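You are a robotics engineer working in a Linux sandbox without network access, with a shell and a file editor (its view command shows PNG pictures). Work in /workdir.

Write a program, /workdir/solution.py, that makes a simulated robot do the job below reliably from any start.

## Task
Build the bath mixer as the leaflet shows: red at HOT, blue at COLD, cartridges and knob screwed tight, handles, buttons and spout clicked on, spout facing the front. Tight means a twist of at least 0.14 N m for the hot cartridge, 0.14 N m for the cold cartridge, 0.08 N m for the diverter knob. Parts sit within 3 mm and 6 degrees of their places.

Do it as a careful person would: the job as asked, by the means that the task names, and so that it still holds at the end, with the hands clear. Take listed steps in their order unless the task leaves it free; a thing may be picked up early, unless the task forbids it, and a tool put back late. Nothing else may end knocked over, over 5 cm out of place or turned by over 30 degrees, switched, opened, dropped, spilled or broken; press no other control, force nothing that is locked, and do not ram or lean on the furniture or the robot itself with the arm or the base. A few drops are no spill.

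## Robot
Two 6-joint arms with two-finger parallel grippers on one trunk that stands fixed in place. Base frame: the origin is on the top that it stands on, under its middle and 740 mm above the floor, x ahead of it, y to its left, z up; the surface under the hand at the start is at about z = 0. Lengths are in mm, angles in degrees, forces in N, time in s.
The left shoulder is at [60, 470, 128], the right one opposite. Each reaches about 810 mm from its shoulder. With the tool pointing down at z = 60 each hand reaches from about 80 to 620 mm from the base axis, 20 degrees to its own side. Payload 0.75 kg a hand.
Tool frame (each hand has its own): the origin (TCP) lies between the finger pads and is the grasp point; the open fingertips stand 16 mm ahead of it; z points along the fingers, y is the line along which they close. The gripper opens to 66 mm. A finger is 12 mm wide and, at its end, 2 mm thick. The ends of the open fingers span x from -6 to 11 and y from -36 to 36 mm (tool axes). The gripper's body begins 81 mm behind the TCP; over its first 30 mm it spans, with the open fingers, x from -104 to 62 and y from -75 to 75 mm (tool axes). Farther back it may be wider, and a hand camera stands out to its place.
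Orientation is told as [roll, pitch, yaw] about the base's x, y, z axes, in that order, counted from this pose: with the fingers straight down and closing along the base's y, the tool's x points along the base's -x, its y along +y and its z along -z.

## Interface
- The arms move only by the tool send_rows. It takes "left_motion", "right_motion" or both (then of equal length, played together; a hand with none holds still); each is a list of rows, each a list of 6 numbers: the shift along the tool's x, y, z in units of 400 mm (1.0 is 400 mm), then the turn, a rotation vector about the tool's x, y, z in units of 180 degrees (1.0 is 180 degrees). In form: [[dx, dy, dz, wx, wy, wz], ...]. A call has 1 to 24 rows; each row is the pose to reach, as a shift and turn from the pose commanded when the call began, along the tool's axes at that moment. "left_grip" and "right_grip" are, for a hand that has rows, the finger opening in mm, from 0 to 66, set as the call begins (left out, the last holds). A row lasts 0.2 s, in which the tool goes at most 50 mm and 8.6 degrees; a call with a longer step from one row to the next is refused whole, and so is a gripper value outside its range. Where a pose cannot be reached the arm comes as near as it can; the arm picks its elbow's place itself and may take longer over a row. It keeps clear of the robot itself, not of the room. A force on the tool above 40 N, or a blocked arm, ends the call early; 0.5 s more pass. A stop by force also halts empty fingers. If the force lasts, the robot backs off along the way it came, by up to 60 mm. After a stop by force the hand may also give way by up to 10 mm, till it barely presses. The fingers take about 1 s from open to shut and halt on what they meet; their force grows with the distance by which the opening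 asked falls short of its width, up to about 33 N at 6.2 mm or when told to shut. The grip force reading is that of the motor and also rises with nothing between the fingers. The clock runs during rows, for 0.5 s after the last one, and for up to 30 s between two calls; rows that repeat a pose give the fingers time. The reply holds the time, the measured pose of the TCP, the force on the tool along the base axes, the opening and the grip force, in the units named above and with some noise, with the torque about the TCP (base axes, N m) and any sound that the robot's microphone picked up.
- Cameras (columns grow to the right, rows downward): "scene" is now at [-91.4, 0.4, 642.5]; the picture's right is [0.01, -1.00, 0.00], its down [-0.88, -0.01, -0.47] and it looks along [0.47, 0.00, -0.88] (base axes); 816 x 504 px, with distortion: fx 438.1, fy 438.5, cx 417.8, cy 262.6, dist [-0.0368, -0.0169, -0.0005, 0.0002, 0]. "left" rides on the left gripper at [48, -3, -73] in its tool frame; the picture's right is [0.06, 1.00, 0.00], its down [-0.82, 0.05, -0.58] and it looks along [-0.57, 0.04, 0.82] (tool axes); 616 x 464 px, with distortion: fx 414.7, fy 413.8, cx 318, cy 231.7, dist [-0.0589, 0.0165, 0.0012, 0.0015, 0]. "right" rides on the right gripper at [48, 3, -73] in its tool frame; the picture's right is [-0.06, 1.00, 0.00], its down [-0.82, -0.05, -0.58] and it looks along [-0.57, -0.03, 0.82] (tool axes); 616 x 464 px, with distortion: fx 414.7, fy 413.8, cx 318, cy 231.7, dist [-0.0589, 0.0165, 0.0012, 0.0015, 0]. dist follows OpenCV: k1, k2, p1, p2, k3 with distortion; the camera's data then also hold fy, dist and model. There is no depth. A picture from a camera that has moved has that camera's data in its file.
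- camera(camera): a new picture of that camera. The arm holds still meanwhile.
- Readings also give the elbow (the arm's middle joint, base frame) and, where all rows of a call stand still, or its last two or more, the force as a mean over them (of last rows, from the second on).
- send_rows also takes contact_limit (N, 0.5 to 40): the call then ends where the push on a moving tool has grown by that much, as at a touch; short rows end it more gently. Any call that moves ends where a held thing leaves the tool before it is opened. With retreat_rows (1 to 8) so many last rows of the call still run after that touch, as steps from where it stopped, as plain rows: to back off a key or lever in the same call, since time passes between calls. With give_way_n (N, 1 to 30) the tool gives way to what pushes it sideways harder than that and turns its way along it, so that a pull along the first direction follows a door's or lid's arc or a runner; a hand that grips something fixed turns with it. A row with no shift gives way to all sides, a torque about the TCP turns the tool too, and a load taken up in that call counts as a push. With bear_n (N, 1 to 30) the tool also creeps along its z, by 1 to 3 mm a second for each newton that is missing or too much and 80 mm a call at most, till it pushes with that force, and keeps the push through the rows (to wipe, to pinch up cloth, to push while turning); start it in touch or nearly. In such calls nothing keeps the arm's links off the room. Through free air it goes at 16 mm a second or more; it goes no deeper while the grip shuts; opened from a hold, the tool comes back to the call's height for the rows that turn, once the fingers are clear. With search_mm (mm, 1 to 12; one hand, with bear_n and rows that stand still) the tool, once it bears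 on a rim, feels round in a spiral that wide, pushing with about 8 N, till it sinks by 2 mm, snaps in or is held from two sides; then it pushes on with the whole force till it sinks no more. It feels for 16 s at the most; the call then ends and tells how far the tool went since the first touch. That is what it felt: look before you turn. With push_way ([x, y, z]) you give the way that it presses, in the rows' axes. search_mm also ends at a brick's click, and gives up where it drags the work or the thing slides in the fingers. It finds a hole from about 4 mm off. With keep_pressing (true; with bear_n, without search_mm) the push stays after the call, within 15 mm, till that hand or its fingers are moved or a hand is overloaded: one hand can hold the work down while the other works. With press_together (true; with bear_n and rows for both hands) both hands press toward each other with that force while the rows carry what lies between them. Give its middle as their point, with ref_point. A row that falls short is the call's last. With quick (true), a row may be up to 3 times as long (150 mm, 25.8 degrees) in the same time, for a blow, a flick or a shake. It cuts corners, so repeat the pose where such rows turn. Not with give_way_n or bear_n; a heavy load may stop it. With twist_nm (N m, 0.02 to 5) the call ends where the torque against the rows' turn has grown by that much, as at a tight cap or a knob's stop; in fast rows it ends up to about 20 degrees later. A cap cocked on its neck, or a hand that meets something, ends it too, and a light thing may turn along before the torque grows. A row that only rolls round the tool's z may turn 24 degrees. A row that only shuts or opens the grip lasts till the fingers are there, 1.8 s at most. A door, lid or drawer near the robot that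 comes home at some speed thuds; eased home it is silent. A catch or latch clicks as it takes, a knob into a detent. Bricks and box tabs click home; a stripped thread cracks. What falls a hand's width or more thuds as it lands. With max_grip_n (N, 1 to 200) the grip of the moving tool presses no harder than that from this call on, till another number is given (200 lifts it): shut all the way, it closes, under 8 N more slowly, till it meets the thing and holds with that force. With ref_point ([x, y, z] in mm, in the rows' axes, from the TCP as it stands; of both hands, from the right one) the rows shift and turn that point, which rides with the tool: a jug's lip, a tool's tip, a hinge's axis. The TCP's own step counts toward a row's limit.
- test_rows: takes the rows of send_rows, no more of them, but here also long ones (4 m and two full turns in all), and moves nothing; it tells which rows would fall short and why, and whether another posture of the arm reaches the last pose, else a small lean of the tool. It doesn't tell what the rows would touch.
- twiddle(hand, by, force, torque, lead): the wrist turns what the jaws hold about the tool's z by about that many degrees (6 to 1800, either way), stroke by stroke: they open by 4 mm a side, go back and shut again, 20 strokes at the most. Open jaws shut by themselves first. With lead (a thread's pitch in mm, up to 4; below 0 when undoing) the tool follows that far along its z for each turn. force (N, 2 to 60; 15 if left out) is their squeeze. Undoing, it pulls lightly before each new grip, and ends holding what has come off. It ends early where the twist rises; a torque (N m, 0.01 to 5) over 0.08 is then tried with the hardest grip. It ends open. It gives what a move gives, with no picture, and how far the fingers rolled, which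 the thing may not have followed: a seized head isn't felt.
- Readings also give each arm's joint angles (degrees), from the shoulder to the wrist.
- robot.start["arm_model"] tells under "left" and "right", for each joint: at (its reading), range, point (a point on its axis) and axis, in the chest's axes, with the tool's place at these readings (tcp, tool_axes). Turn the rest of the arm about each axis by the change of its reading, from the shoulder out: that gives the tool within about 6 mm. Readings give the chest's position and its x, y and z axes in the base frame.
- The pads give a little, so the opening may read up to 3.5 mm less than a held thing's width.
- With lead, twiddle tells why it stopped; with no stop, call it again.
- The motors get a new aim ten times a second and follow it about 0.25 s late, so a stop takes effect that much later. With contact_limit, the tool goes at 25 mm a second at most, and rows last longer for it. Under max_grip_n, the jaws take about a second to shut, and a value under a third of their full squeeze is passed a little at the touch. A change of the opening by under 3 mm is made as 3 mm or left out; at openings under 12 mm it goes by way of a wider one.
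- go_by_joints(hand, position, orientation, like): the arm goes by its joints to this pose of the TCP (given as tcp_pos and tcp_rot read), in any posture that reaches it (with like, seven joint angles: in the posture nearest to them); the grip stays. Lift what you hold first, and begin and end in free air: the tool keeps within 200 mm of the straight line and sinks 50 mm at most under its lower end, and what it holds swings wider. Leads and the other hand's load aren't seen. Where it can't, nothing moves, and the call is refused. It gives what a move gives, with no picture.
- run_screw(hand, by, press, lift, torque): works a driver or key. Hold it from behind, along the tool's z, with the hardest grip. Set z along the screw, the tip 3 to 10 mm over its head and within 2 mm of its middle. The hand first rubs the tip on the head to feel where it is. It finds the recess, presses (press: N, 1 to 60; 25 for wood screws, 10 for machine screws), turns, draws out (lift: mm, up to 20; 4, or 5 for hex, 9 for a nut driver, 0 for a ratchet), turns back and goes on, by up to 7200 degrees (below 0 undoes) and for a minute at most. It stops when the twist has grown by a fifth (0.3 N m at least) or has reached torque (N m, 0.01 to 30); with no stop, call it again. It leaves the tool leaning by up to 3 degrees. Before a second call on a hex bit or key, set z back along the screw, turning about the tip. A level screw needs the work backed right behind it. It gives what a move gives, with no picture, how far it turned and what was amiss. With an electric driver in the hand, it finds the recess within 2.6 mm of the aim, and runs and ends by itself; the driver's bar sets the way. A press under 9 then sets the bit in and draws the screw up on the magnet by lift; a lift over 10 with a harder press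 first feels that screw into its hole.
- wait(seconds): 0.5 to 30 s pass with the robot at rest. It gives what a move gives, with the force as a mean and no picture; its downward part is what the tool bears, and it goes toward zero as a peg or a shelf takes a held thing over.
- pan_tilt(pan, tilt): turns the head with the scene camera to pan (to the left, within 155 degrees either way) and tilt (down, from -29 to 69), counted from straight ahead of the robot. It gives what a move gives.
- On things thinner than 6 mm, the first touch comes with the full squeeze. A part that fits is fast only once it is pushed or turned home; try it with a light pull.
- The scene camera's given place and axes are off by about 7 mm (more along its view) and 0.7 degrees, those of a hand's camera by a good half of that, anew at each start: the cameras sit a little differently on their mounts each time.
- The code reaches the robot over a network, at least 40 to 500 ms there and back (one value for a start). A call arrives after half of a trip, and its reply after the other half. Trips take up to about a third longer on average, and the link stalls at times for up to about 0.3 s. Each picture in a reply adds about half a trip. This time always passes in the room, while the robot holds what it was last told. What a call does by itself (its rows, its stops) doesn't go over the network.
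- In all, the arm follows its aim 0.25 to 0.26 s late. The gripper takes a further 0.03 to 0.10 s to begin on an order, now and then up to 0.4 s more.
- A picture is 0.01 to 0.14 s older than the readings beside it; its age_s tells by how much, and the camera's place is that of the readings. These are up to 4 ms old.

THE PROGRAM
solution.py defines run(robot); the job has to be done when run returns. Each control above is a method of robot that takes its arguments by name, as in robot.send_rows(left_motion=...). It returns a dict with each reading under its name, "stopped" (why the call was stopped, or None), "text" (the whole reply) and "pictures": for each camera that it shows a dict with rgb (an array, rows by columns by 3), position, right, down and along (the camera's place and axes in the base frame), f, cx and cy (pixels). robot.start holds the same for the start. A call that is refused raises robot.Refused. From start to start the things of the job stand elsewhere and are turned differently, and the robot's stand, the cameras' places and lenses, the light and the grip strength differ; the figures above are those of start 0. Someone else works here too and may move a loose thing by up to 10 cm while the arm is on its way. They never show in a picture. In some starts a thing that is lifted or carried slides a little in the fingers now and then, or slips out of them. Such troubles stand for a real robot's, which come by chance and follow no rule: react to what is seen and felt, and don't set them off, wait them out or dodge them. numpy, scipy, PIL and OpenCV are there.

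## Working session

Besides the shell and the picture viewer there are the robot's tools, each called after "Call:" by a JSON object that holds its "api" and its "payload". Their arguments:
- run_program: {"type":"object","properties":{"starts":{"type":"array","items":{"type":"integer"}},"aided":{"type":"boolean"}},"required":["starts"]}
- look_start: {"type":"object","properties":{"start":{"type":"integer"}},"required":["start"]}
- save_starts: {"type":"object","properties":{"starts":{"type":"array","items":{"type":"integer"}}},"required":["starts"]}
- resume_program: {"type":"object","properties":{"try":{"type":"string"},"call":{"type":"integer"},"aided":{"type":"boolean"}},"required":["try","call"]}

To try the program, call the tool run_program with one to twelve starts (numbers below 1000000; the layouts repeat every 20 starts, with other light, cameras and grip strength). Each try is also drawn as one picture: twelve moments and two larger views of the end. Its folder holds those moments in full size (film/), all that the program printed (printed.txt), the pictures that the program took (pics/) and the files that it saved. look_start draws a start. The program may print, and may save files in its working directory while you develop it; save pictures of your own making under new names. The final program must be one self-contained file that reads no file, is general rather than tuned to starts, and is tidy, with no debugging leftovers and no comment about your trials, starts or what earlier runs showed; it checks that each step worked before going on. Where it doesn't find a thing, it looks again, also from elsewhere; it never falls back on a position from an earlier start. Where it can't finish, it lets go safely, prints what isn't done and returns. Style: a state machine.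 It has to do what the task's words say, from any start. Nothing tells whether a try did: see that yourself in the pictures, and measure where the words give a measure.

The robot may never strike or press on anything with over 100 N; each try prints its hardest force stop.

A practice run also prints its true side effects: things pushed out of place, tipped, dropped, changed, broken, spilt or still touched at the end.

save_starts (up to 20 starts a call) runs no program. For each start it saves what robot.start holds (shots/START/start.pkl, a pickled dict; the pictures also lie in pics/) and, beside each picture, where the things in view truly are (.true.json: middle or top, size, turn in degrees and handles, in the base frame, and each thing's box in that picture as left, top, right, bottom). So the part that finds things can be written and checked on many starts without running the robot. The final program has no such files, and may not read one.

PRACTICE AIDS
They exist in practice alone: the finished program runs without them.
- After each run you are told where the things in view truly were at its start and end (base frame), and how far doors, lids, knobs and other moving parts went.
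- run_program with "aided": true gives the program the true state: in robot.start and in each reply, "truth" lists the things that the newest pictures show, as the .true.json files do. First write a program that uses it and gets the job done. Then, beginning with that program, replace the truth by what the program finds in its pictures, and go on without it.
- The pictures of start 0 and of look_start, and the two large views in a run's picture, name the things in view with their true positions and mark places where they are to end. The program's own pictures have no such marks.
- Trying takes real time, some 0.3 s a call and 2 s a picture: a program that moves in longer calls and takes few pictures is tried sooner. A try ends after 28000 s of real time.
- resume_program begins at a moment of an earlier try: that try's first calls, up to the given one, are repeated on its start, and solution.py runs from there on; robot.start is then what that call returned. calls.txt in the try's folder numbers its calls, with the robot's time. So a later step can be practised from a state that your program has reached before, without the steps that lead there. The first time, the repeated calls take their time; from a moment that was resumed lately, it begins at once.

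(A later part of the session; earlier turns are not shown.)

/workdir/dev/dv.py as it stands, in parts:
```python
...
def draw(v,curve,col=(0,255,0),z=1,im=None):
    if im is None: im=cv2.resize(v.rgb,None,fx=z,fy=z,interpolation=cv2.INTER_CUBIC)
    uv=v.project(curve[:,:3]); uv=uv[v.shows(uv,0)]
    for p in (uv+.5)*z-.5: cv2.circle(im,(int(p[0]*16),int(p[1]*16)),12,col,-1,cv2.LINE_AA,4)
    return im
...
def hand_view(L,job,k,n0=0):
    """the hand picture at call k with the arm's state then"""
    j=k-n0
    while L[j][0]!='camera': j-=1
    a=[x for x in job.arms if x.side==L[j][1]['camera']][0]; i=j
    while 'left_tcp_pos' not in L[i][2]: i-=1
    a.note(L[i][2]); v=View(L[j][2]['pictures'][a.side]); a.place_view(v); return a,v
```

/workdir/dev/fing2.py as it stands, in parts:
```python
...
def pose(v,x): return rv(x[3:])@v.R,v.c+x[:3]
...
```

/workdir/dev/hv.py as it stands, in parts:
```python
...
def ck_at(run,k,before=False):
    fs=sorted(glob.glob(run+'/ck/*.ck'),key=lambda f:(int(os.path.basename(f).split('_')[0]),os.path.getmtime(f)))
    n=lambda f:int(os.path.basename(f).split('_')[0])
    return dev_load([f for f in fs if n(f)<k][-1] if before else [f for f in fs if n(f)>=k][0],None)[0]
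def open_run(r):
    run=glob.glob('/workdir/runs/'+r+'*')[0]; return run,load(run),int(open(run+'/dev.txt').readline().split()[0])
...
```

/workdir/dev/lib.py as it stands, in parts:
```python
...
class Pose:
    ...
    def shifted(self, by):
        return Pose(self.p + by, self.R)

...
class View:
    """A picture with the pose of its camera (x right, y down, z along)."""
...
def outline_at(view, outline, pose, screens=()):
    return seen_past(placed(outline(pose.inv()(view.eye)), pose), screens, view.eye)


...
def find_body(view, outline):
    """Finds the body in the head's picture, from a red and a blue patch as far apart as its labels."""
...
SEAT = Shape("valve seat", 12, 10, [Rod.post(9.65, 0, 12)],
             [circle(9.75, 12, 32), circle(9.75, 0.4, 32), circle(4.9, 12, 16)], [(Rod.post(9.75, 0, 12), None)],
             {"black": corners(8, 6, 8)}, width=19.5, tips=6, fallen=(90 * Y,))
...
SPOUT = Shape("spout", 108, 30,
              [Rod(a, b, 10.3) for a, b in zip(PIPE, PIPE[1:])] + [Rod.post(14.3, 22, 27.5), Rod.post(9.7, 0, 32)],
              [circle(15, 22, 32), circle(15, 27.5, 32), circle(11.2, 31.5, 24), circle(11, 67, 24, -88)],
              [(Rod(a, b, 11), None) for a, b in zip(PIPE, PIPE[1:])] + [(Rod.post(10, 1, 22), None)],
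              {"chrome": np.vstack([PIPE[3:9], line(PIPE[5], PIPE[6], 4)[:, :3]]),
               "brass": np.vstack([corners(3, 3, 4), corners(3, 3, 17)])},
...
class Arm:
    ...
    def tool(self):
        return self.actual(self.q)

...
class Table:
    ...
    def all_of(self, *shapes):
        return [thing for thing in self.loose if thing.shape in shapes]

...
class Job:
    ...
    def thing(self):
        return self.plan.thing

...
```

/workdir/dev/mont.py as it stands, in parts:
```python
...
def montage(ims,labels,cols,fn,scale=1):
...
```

Call:
{"api": "run_program", "payload": {"starts": [21,28,25]}}

```text
start 21: the program ran to its end; ended at 1831 s after 795 calls; force stops 0; side effects: none; picture: runs/024_start21/film.png
truly, at the start (base frame, mm): valve seat middle [469.0, 150.0, 6.0], turned 105.0 degrees; valve shroud middle [526.0, 240.0, 14.0], turned -83.0 degrees; valve seat middle [264.0, 302.0, 6.0], turned -25.0 degrees; valve shroud middle [213.0, 92.0, 14.0], turned -138.0 degrees; spout collar middle [220.0, -194.0, 6.0], turned 45.0 degrees; hot cartridge middle [399.0, 348.0, 35.0], turned -89.0 degrees; hot cross handle middle [134.0, 287.0, 14.0], turned -127.0 degrees; hot index button middle [401.0, 243.0, 20.0], turned -89.0 degrees; cold cartridge middle [400.0, 293.0, 35.0], turned -89.0 degrees; cold cross handle middle [252.0, 203.0, 14.0], turned -86.0 degrees; cold index button middle [402.0, 198.0, 20.0], turned -89.0 degrees; bath spout middle [400.0, -443.0, 13.0], turned 38.0 degrees; diverter knob middle [105.0, -347.0, 15.0], turned -180.0 degrees; bath mixer body middle [370.0, -50.0, 42.0], turned -90.0 degrees; cartridge block middle [400.0, 273.0, 9.0], turned -89.0 degrees; mixer leaflet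 middle [643.0, -68.0, 133.0], turned -82.0 degrees
truly, at the end (base frame, mm): valve shroud middle [358.0, 39.0, 92.0], turned -129.0 degrees; valve shroud middle [358.0, -139.0, 92.0], turned -158.0 degrees; spout collar middle [358.0, -49.0, 84.0], turned 25.0 degrees; hot cross handle middle [358.0, 40.0, 122.0], turned -89.0 degrees; hot index button middle [358.0, 40.0, 137.0], turned -104.0 degrees; cold cross handle middle [358.0, -140.0, 122.0], turned -179.0 degrees; cold index button middle [358.0, -140.0, 137.0], turned -150.0 degrees; bath spout middle [400.0, -443.0, 13.0], turned 38.0 degrees; diverter knob middle [413.0, -50.0, 85.0], turned 176.0 degrees
hot valve seat: mounted
cold valve seat: mounted
hot cartridge: mounted
cold cartridge: mounted
hot shroud: mounted
cold shroud: mounted
diverter knob: mounted
hot handle: mounted
cold handle: mounted
hot button: mounted
cold button: mounted
collar: mounted
spout: the part is not where it was
spout: the part is not in sight
spout: the part is not where it was
spout: the part is not in sight
spout: the part is not where it was
Not done: spout

start 28: the program ran to its end; ended at 1253 s after 714 calls; force stops 0; side effects: none; picture: runs/024_start28/film.png
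truly, at the start (base frame, mm): valve seat middle [247.0, 3.0, 6.0], turned 74.0 degrees; valve shroud middle [479.0, 416.0, 14.0], turned -88.0 degrees; valve seat middle [281.0, 271.0, 6.0], turned 105.0 degrees; valve shroud middle [498.0, 215.0, 14.0], turned -103.0 degrees; spout collar middle [312.0, -412.0, 6.0], turned -32.0 degrees; hot cartridge middle [382.0, 371.0, 35.0], turned -104.0 degrees; hot cross handle middle [163.0, 341.0, 14.0], turned -104.0 degrees; hot index button middle [357.0, 269.0, 20.0], turned -104.0 degrees; cold cartridge middle [369.0, 317.0, 35.0], turned -104.0 degrees; cold cross handle middle [169.0, 249.0, 14.0], turned -94.0 degrees; cold index button middle [347.0, 225.0, 20.0], turned -104.0 degrees; bath spout middle [377.0, -257.0, 62.0], turned -72.0 degrees; diverter knob middle [193.0, -279.0, 15.0], turned 50.0 degrees; bath mixer body middle [370.0, 0.0, 42.0], turned -90.0 degrees; cartridge block middle [364.0, 298.0, 9.0], turned -104.0 degrees; spout block middle [379.0, -256.0, 36.0], turned -72.0 degrees
truly, at the end (base frame, mm): valve shroud middle [358.0, 89.0, 92.0], turned -128.0 degrees; valve shroud middle [357.0, -90.0, 92.0], turned -164.0 degrees; spout collar middle [358.0, 0.0, 84.0], turned 9.0 degrees; hot cross handle middle [358.0, 90.0, 122.0], turned -90.0 degrees; hot index button middle [358.0, 90.0, 137.0], turned -125.0 degrees; cold cross handle middle [358.0, -90.0, 122.0], turned -179.0 degrees; cold index button middle [358.0, -90.0, 137.0], turned -164.0 degrees; bath spout middle [316.0, 0.0, 123.0], turned -90.0 degrees; diverter knob middle [413.0, 0.0, 85.0], turned -103.0 degrees
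hot valve seat: mounted
cold valve seat: mounted
hot cartridge: mounted
cold cartridge: mounted
hot shroud: mounted
cold shroud: mounted
diverter knob: mounted
hot handle: mounted
cold handle: mounted
hot button: mounted
cold button: mounted
collar: mounted
spout: mounted
The mixer is built.

start 25: the program ran to its end; ended at 301 s after 158 calls; force stops 0; side effects: none; picture: runs/024_start25/film.png
truly, at the start (base frame, mm): valve seat middle [216.0, 538.0, 6.0], turned -104.0 degrees; valve shroud middle [462.0, 153.0, 14.0], turned -114.0 degrees; valve seat middle [170.0, 149.0, 6.0], turned -88.0 degrees; valve shroud middle [107.0, 94.0, 14.0], turned -59.0 degrees; spout collar middle [313.0, -304.0, 6.0], turned 62.0 degrees; hot cartridge middle [371.0, 486.0, 35.0], turned -91.0 degrees; hot cross handle middle [288.0, 329.0, 14.0], turned -83.0 degrees; hot index button middle [368.0, 381.0, 20.0], turned -91.0 degrees; cold cartridge middle [369.0, 431.0, 35.0], turned -91.0 degrees; cold cross handle middle [76.0, 228.0, 14.0], turned -110.0 degrees; cold index button middle [367.0, 336.0, 20.0], turned -91.0 degrees; bath spout middle [448.0, -222.0, 13.0], turned 94.0 degrees; diverter knob middle [164.0, -221.0, 15.0], turned 95.0 degrees; cartridge block middle [369.0, 411.0, 9.0], turned -91.0 degrees; spout block middle [403.0, -172.0, 36.0], turned -69.0 degrees
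truly, at the end (base frame, mm): valve shroud middle [462.0, 153.0, 14.0], turned -114.0 degrees; valve seat middle [308.0, 139.0, 71.0], turned -66.0 degrees; valve shroud middle [107.0, 94.0, 14.0], turned -59.0 degrees; spout collar middle [313.0, -304.0, 6.0], turned 62.0 degrees; hot cartridge middle [371.0, 486.0, 35.0], turned -91.0 degrees; hot cross handle middle [288.0, 329.0, 14.0], turned -83.0 degrees; hot index button middle [368.0, 381.0, 20.0], turned -91.0 degrees; cold cartridge middle [369.0, 431.0, 35.0], turned -91.0 degrees; cold cross handle middle [76.0, 228.0, 14.0], turned -110.0 degrees; cold index button middle [367.0, 336.0, 20.0], turned -91.0 degrees; bath spout middle [448.0, -222.0, 13.0], turned 94.0 degrees; diverter knob middle [164.0, -221.0, 15.0], turned 95.0 degrees; cartridge block middle [369.0, 411.0, 9.0], turned -91.0 degrees
hot valve seat: the part is 3 mm aside, 18 mm high, 0 degrees askew
hot valve seat: mounted
cold valve seat: no hand can take the part
cold valve seat: no hand can take the part
cold valve seat: no hand can take the part
cold valve seat: no hand can take the part
cold valve seat: no hand can take the part
cold valve seat: no hand can take the part
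cold valve seat: no hand can take the part
cold valve seat: no hand can take the part
cold valve seat: no hand can take the part
cold valve seat: no hand can take the part
cold valve seat: the part is not where it was
Not done: cold valve seat, hot cartridge, cold cartridge, hot shroud, cold shroud, diverter knob, hot handle, cold handle, hot button, cold button, collar, spout
```

```bash
cd /workdir/runs/024_start25; grep -v -E "^[0-9]+ -- " dev.txt | cut -c1-330 | head -60; echo; cd ../024_start21; awk '/collar: mounted/{f=1} f' dev.txt | cut -c1-200 | head -30; grep -m2 " table " dev.txt
```

```text
4 head [326.5 47.9 0.2] -0.01 0.63 550
7 calibrate [-17.2 -4.7 2.8] 0.80 390
9 calibrate [-1.0 -1.7 0.9] 0.79 502
14 calibrate [-0.5 -10.3 -0.5] 0.88 523
16 calibrate [0.2 1.1 -0.1] 0.83 439
20 head [326.6 48.0 -0.0] 0.01 0.65 550
20 table [326.5 47.9 0.0] blo82(410,-175) blo67(377,409) shr91(113,92) col86(318,-305) but78(374,334) but78(375,379) kno78(168,-220) sea76(222,536) sea75(176,147) shr72(470,151) car59(376,429) car59(378,484) han53(82,225) han52(291,327) spo44(408,-165,T92) MISSING
20 plan left hot valve seat 10.4 [222.3 535.6 -0.2] [314.0 137.9 72.5] [25.0 -19.0 153.0 -3.0 46.0 -4.0] [-52.0 15.0 96.0 -3.0 69.0 -2.0] lean 0.00
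23 seen [-0.8 1.8 -1.0] -0.00 0.91 0.62 0.00
23 plan left hot valve seat 10.4 [221.5 537.4 -1.2] [314.0 137.9 72.5] [26.0 -19.0 153.0 -3.0 45.0 -4.0] [-52.0 15.0 96.0 -3.0 69.0 -2.0] lean 0.00
25 seen [0.1 -0.2 -0.1] -0.04 0.90 0.87 0.00
28 at grasp [0.3 0.1 -0.3]
30 grip 18.4 25.8
32 held [-0.3 0.1 1.0] [-0.1 3.6 0.1] 0.79 0.72 0.79 0.00 18.4
36 held [0.2 -0.0 -0.4] [0.0 0.2 -0.0] 0.51 0.55 0.51 0.00 18.4
36 body [-0.2 -0.1 -0.3] 0.02 0.82 163
40 lined up [-1.2 0.0 1.8]
41 lowered [-0.2 -0.2 -0.1] 1.36 3.7
42 held [1.1 -0.1 -1.9] [-0.0 -1.0 0.0] 0.69 0.58 0.69 0.00 18.4
42 body [-0.2 -0.2 -0.3] 0.03 0.78 157
42 inserted [-1.0 1.2 1.7] 
46 body [0.4 0.4 -0.1] -0.05 0.83 196
46 check [-1.9 2.2 17.8] 0.10 0.60 0.60 0.00 False
46 PRINT hot valve seat: the part is 3 mm aside, 18 mm high, 0 degrees askew
46 plan left hot valve seat 10.4 [175.8 147.0 -0.2] [314.1 137.9 72.5] [-71.0 10.0 120.0 -3.0 50.0 5.0] [-52.0 15.0 96.0 -3.0 69.0 3.0] lean 0.00
51 seen [-0.4 -0.7 -0.5] 0.00 0.88 0.36 0.00
51 plan left hot valve seat 10.4 [175.4 146.3 -0.7] [314.1 137.9 72.5] [-71.0 10.0 120.0 -3.0 50.0 4.0] [-52.0 15.0 96.0 -3.0 69.0 3.0] lean 0.00
53 seen [-0.2 -0.1 0.2] 0.01 0.90 0.72 0.00
56 at grasp [0.2 -0.3 1.3]
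58 grip 18.4 26.4
60 held [-0.2 0.1 0.3] [-0.2 -0.2 -0.0] 0.74 0.76 0.74 0.00 18.4
64 held [2.6 -1.7 5.7] [0.5 -1.7 0.2] 0.34 0.43 0.30 0.00 18.4
64 held [-3.4 0.0 10.7] [-0.3 -15.8 -0.5] 0.39 0.43 0.39 0.00 18.4
64 body [-0.1 -0.2 -0.3] 0.01 0.78 171
68 lined up [0.4 -1.5 1.1]
69 lowered [-0.3 -0.9 0.6] 2.11 5.9
70 lowered [-0.3 -0.9 0.5] 4.1 13.3
71 lowered [-0.2 -0.9 0.5] 6.1 13.6
72 lowered [-0.2 -0.9 0.5] 8.1 11.9
73 held [0.1 0.0 -0.1] [-0.0 -0.0 -0.0] 0.63 0.63 0.63 0.00 18.4
73 body [-0.3 -0.2 -0.4] -0.07 0.80 167
73 inserted [0.0 -0.7 0.6] 
77 body [0.1 0.3 -0.2] 0.02 0.82 203
77 check [0.0 0.0 0.0] -0.02 0.00 0.00 0.00 False
77 PRINT hot valve seat: mounted
77 PRINT cold valve seat: no hand can take the part
81 head [326.5 47.9 0.1] -0.01 0.63 550
81 table [326.3 47.8 -0.0] blo82(410,-175) blo67(377,409) shr91(113,92) col86(318,-305) but78(374,334) but78(375,379) kno78(168,-220) shr72(470,151) car59(376,429) car59(378,484) han53(82,225) han52(291,327) spo44(408,-165,T92) sea41(29,373) MISSING
81 PRINT cold valve seat: no hand can take the part
83 head [326.6 48.0 0.0] 0.00 0.63 550
83 table [326.3 47.8 -0.0] blo82(410,-175) blo67(377,409) shr91(113,92) col86(318,-305) but78(374,334) but78(375,379) kno78(168,-220) shr72(470,151) car59(376,429) car59(378,484) han53(82,225) han52(291,327) spo44(408,-165,T92) sea33(157,426) MISSING
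83 PRINT cold valve seat: no hand can take the part
85 head [323.0 47.3 -11.3] 13.2 0.26 550
87 head [327.1 51.2 -0.8] -0.13 0.66 551
87 table [326.3 47.8 -0.0] blo82(410,-175) blo67(377,409) shr91(113,92) col86(318,-305) but78(374,334) but78(375,379) kno78(168,-220) shr72(470,151) car59(376,429) car59(378,484) han53(82,225) han52(291,327) spo44(408,-165,T92) sea36(106,376) MISSING
87 PRINT cold valve seat: no hand can take the part
89 head [326.9 48.0 -0.3] -0.10 0.66 550
89 table [326.3 47.8 -0.0] blo82(410,-175) blo67(377,409) shr91(113,92) col86(318,-305) but78(374,334) but78(375,379) kno78(168,-220) shr72(470,151) car59(376,429) car59(378,484) han53(82,225) han52(291,327) spo44(408,-165,T92) sea30(156,-430) MISSING
89 PRINT cold valve seat: no hand can take the part
91 head [326.9 48.0 -0.3] -0.13 0.66 550

692 PRINT collar: mounted
692 -- CHOOSE spout t 1097.6
692 plan right spout into its block 3.0 [479.8 -436.7 15.1] [476.9 -317.8 5.7] [-19.0 11.0 136.0 82.0 39.0 -129.0] [37.0 40.0 74.0 -37.0 95.0 -45.0] lean 45.0
692 -- APPROACH spout t 1097.6
698 seen [-6.3 -5.1 2.0] -6.6 0.38 0.00 0.00
698 PRINT spout: the part is not where it was
698 -- SEARCH spout t 1108.4
701 head [375.0 -47.8 -5.8] -0.15 0.55 960
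701 table [373.0 -48.3 -0.0] blo88(435,-318) blo73(400,274) MISSING spout
703 head [374.6 -47.0 -1.9] 0.78 0.56 957
703 table [373.0 -48.3 -0.0] blo88(435,-318) blo73(400,274) MISSING spout
705 head [373.2 -49.1 -6.3] -0.17 0.55 960
705 table [373.0 -48.3 -0.0] blo88(435,-318) blo73(400,274) MISSING spout
707 head [374.9 -50.0 -4.0] -0.22 0.56 952
707 table [373.0 -48.3 -0.0] blo88(435,-318) blo73(400,274) MISSING spout
709 head [374.2 -44.5 -1.6] 0.44 0.54 752
709 table [373.0 -48.3 -0.0] blo88(435,-318) blo73(400,274) MISSING spout
711 head [370.6 -48.4 -6.5] 0.79 0.54 956
711 table [373.0 -48.3 -0.0] blo88(435,-318) blo73(400,274) MISSING spout
713 head [373.4 -46.0 -5.2] -0.12 0.57 960
713 table [373.0 -48.3 -0.0] blo88(435,-318) blo73(400,274) MISSING spout
713 -- SCOUT spout t 1113.9
716 table [373.0 -48.3 -0.0] blo88(435,-318) blo73(400,274) MISSING spout
718 table [373.0 -48.3 -0.0] blo88(435,-318) blo73(400,274) MISSING spout
720 table [373.0 -48.3 -0.0] blo88(435,-318) blo73(400,274) MISSING spout
722 table [373.0 -48.3 -0.0] blo88(435,-318) blo73(400,274) MISSING spout
724 table [373.0 -48.3 -0.0] blo88(435,-318) blo73(400,274) MISSING spout
729 table [373.0 -48.3 -0.0] blo88(435,-318) blo73(400,274) MISSING spout
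731 table [373.0 -48.3 -0.0] blo88(435,-318) blo73(400,274) MISSING spout
733 table [373.0 -48.3 -0.0] blo88(435,-318) blo73(400,274) MISSING spout
22 table [373.0 -47.7 -0.0] blo88(435,-318) blo73(400,274) kno96(110,-346) col87(225,-193) but85(401,199) shr81(215,93) sea75(263,302) but73(399,244) shr73(524,242) sea71(469,153) han60(134,286) car57(396,348) car56(398,294) han50(252,204) spo38(480,-437,T92) MISSING
701 table [373.0 -48.3 -0.0] blo88(435,-318) blo73(400,274) MISSING spout
```

```bash
cd /workdir/dev; python3 - <<'EOF'
from hv import *
ims=[]
run,L,n0=open_run('024_start25')
for k in (36,42,46,64):
    job=ck_at(run,k); a,v=hand_view(L,job,k,n0); pose=a.tool@job.held if job.held is not None else job.thing.pose
    v.rgb=((v.rgb/255.)**.6*255).astype(np.uint8)
    ims.append(draw(v,outline_at(v,SEAT.outline,pose),z=1.5)[30:430,250:700])
run,L,n0=open_run('024_start21')
job=ck_at(run,698,True); a,v=hand_view(L,job,698,n0)
ims.append(cv2.resize(draw(v,outline_at(v,SPOUT.outline,job.thing.pose)),(450,400)))
job=ck_at(run,30,True); j=22
v=View(L[j][2]['pictures']['scene']); f=find_body(v,body_outline); v.pose=v.pose.shifted(job.table.body.p-f.pose.p)
ims.append(draw(v,outline_at(v,SPOUT.outline,job.table.all_of(SPOUT)[0].pose),z=3)[250:650,1700:2150])
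montage(ims,[36,42,46,64,698,22],3,'/workdir/pics/a.png',1)
EOF
```

```text
(no output)
```

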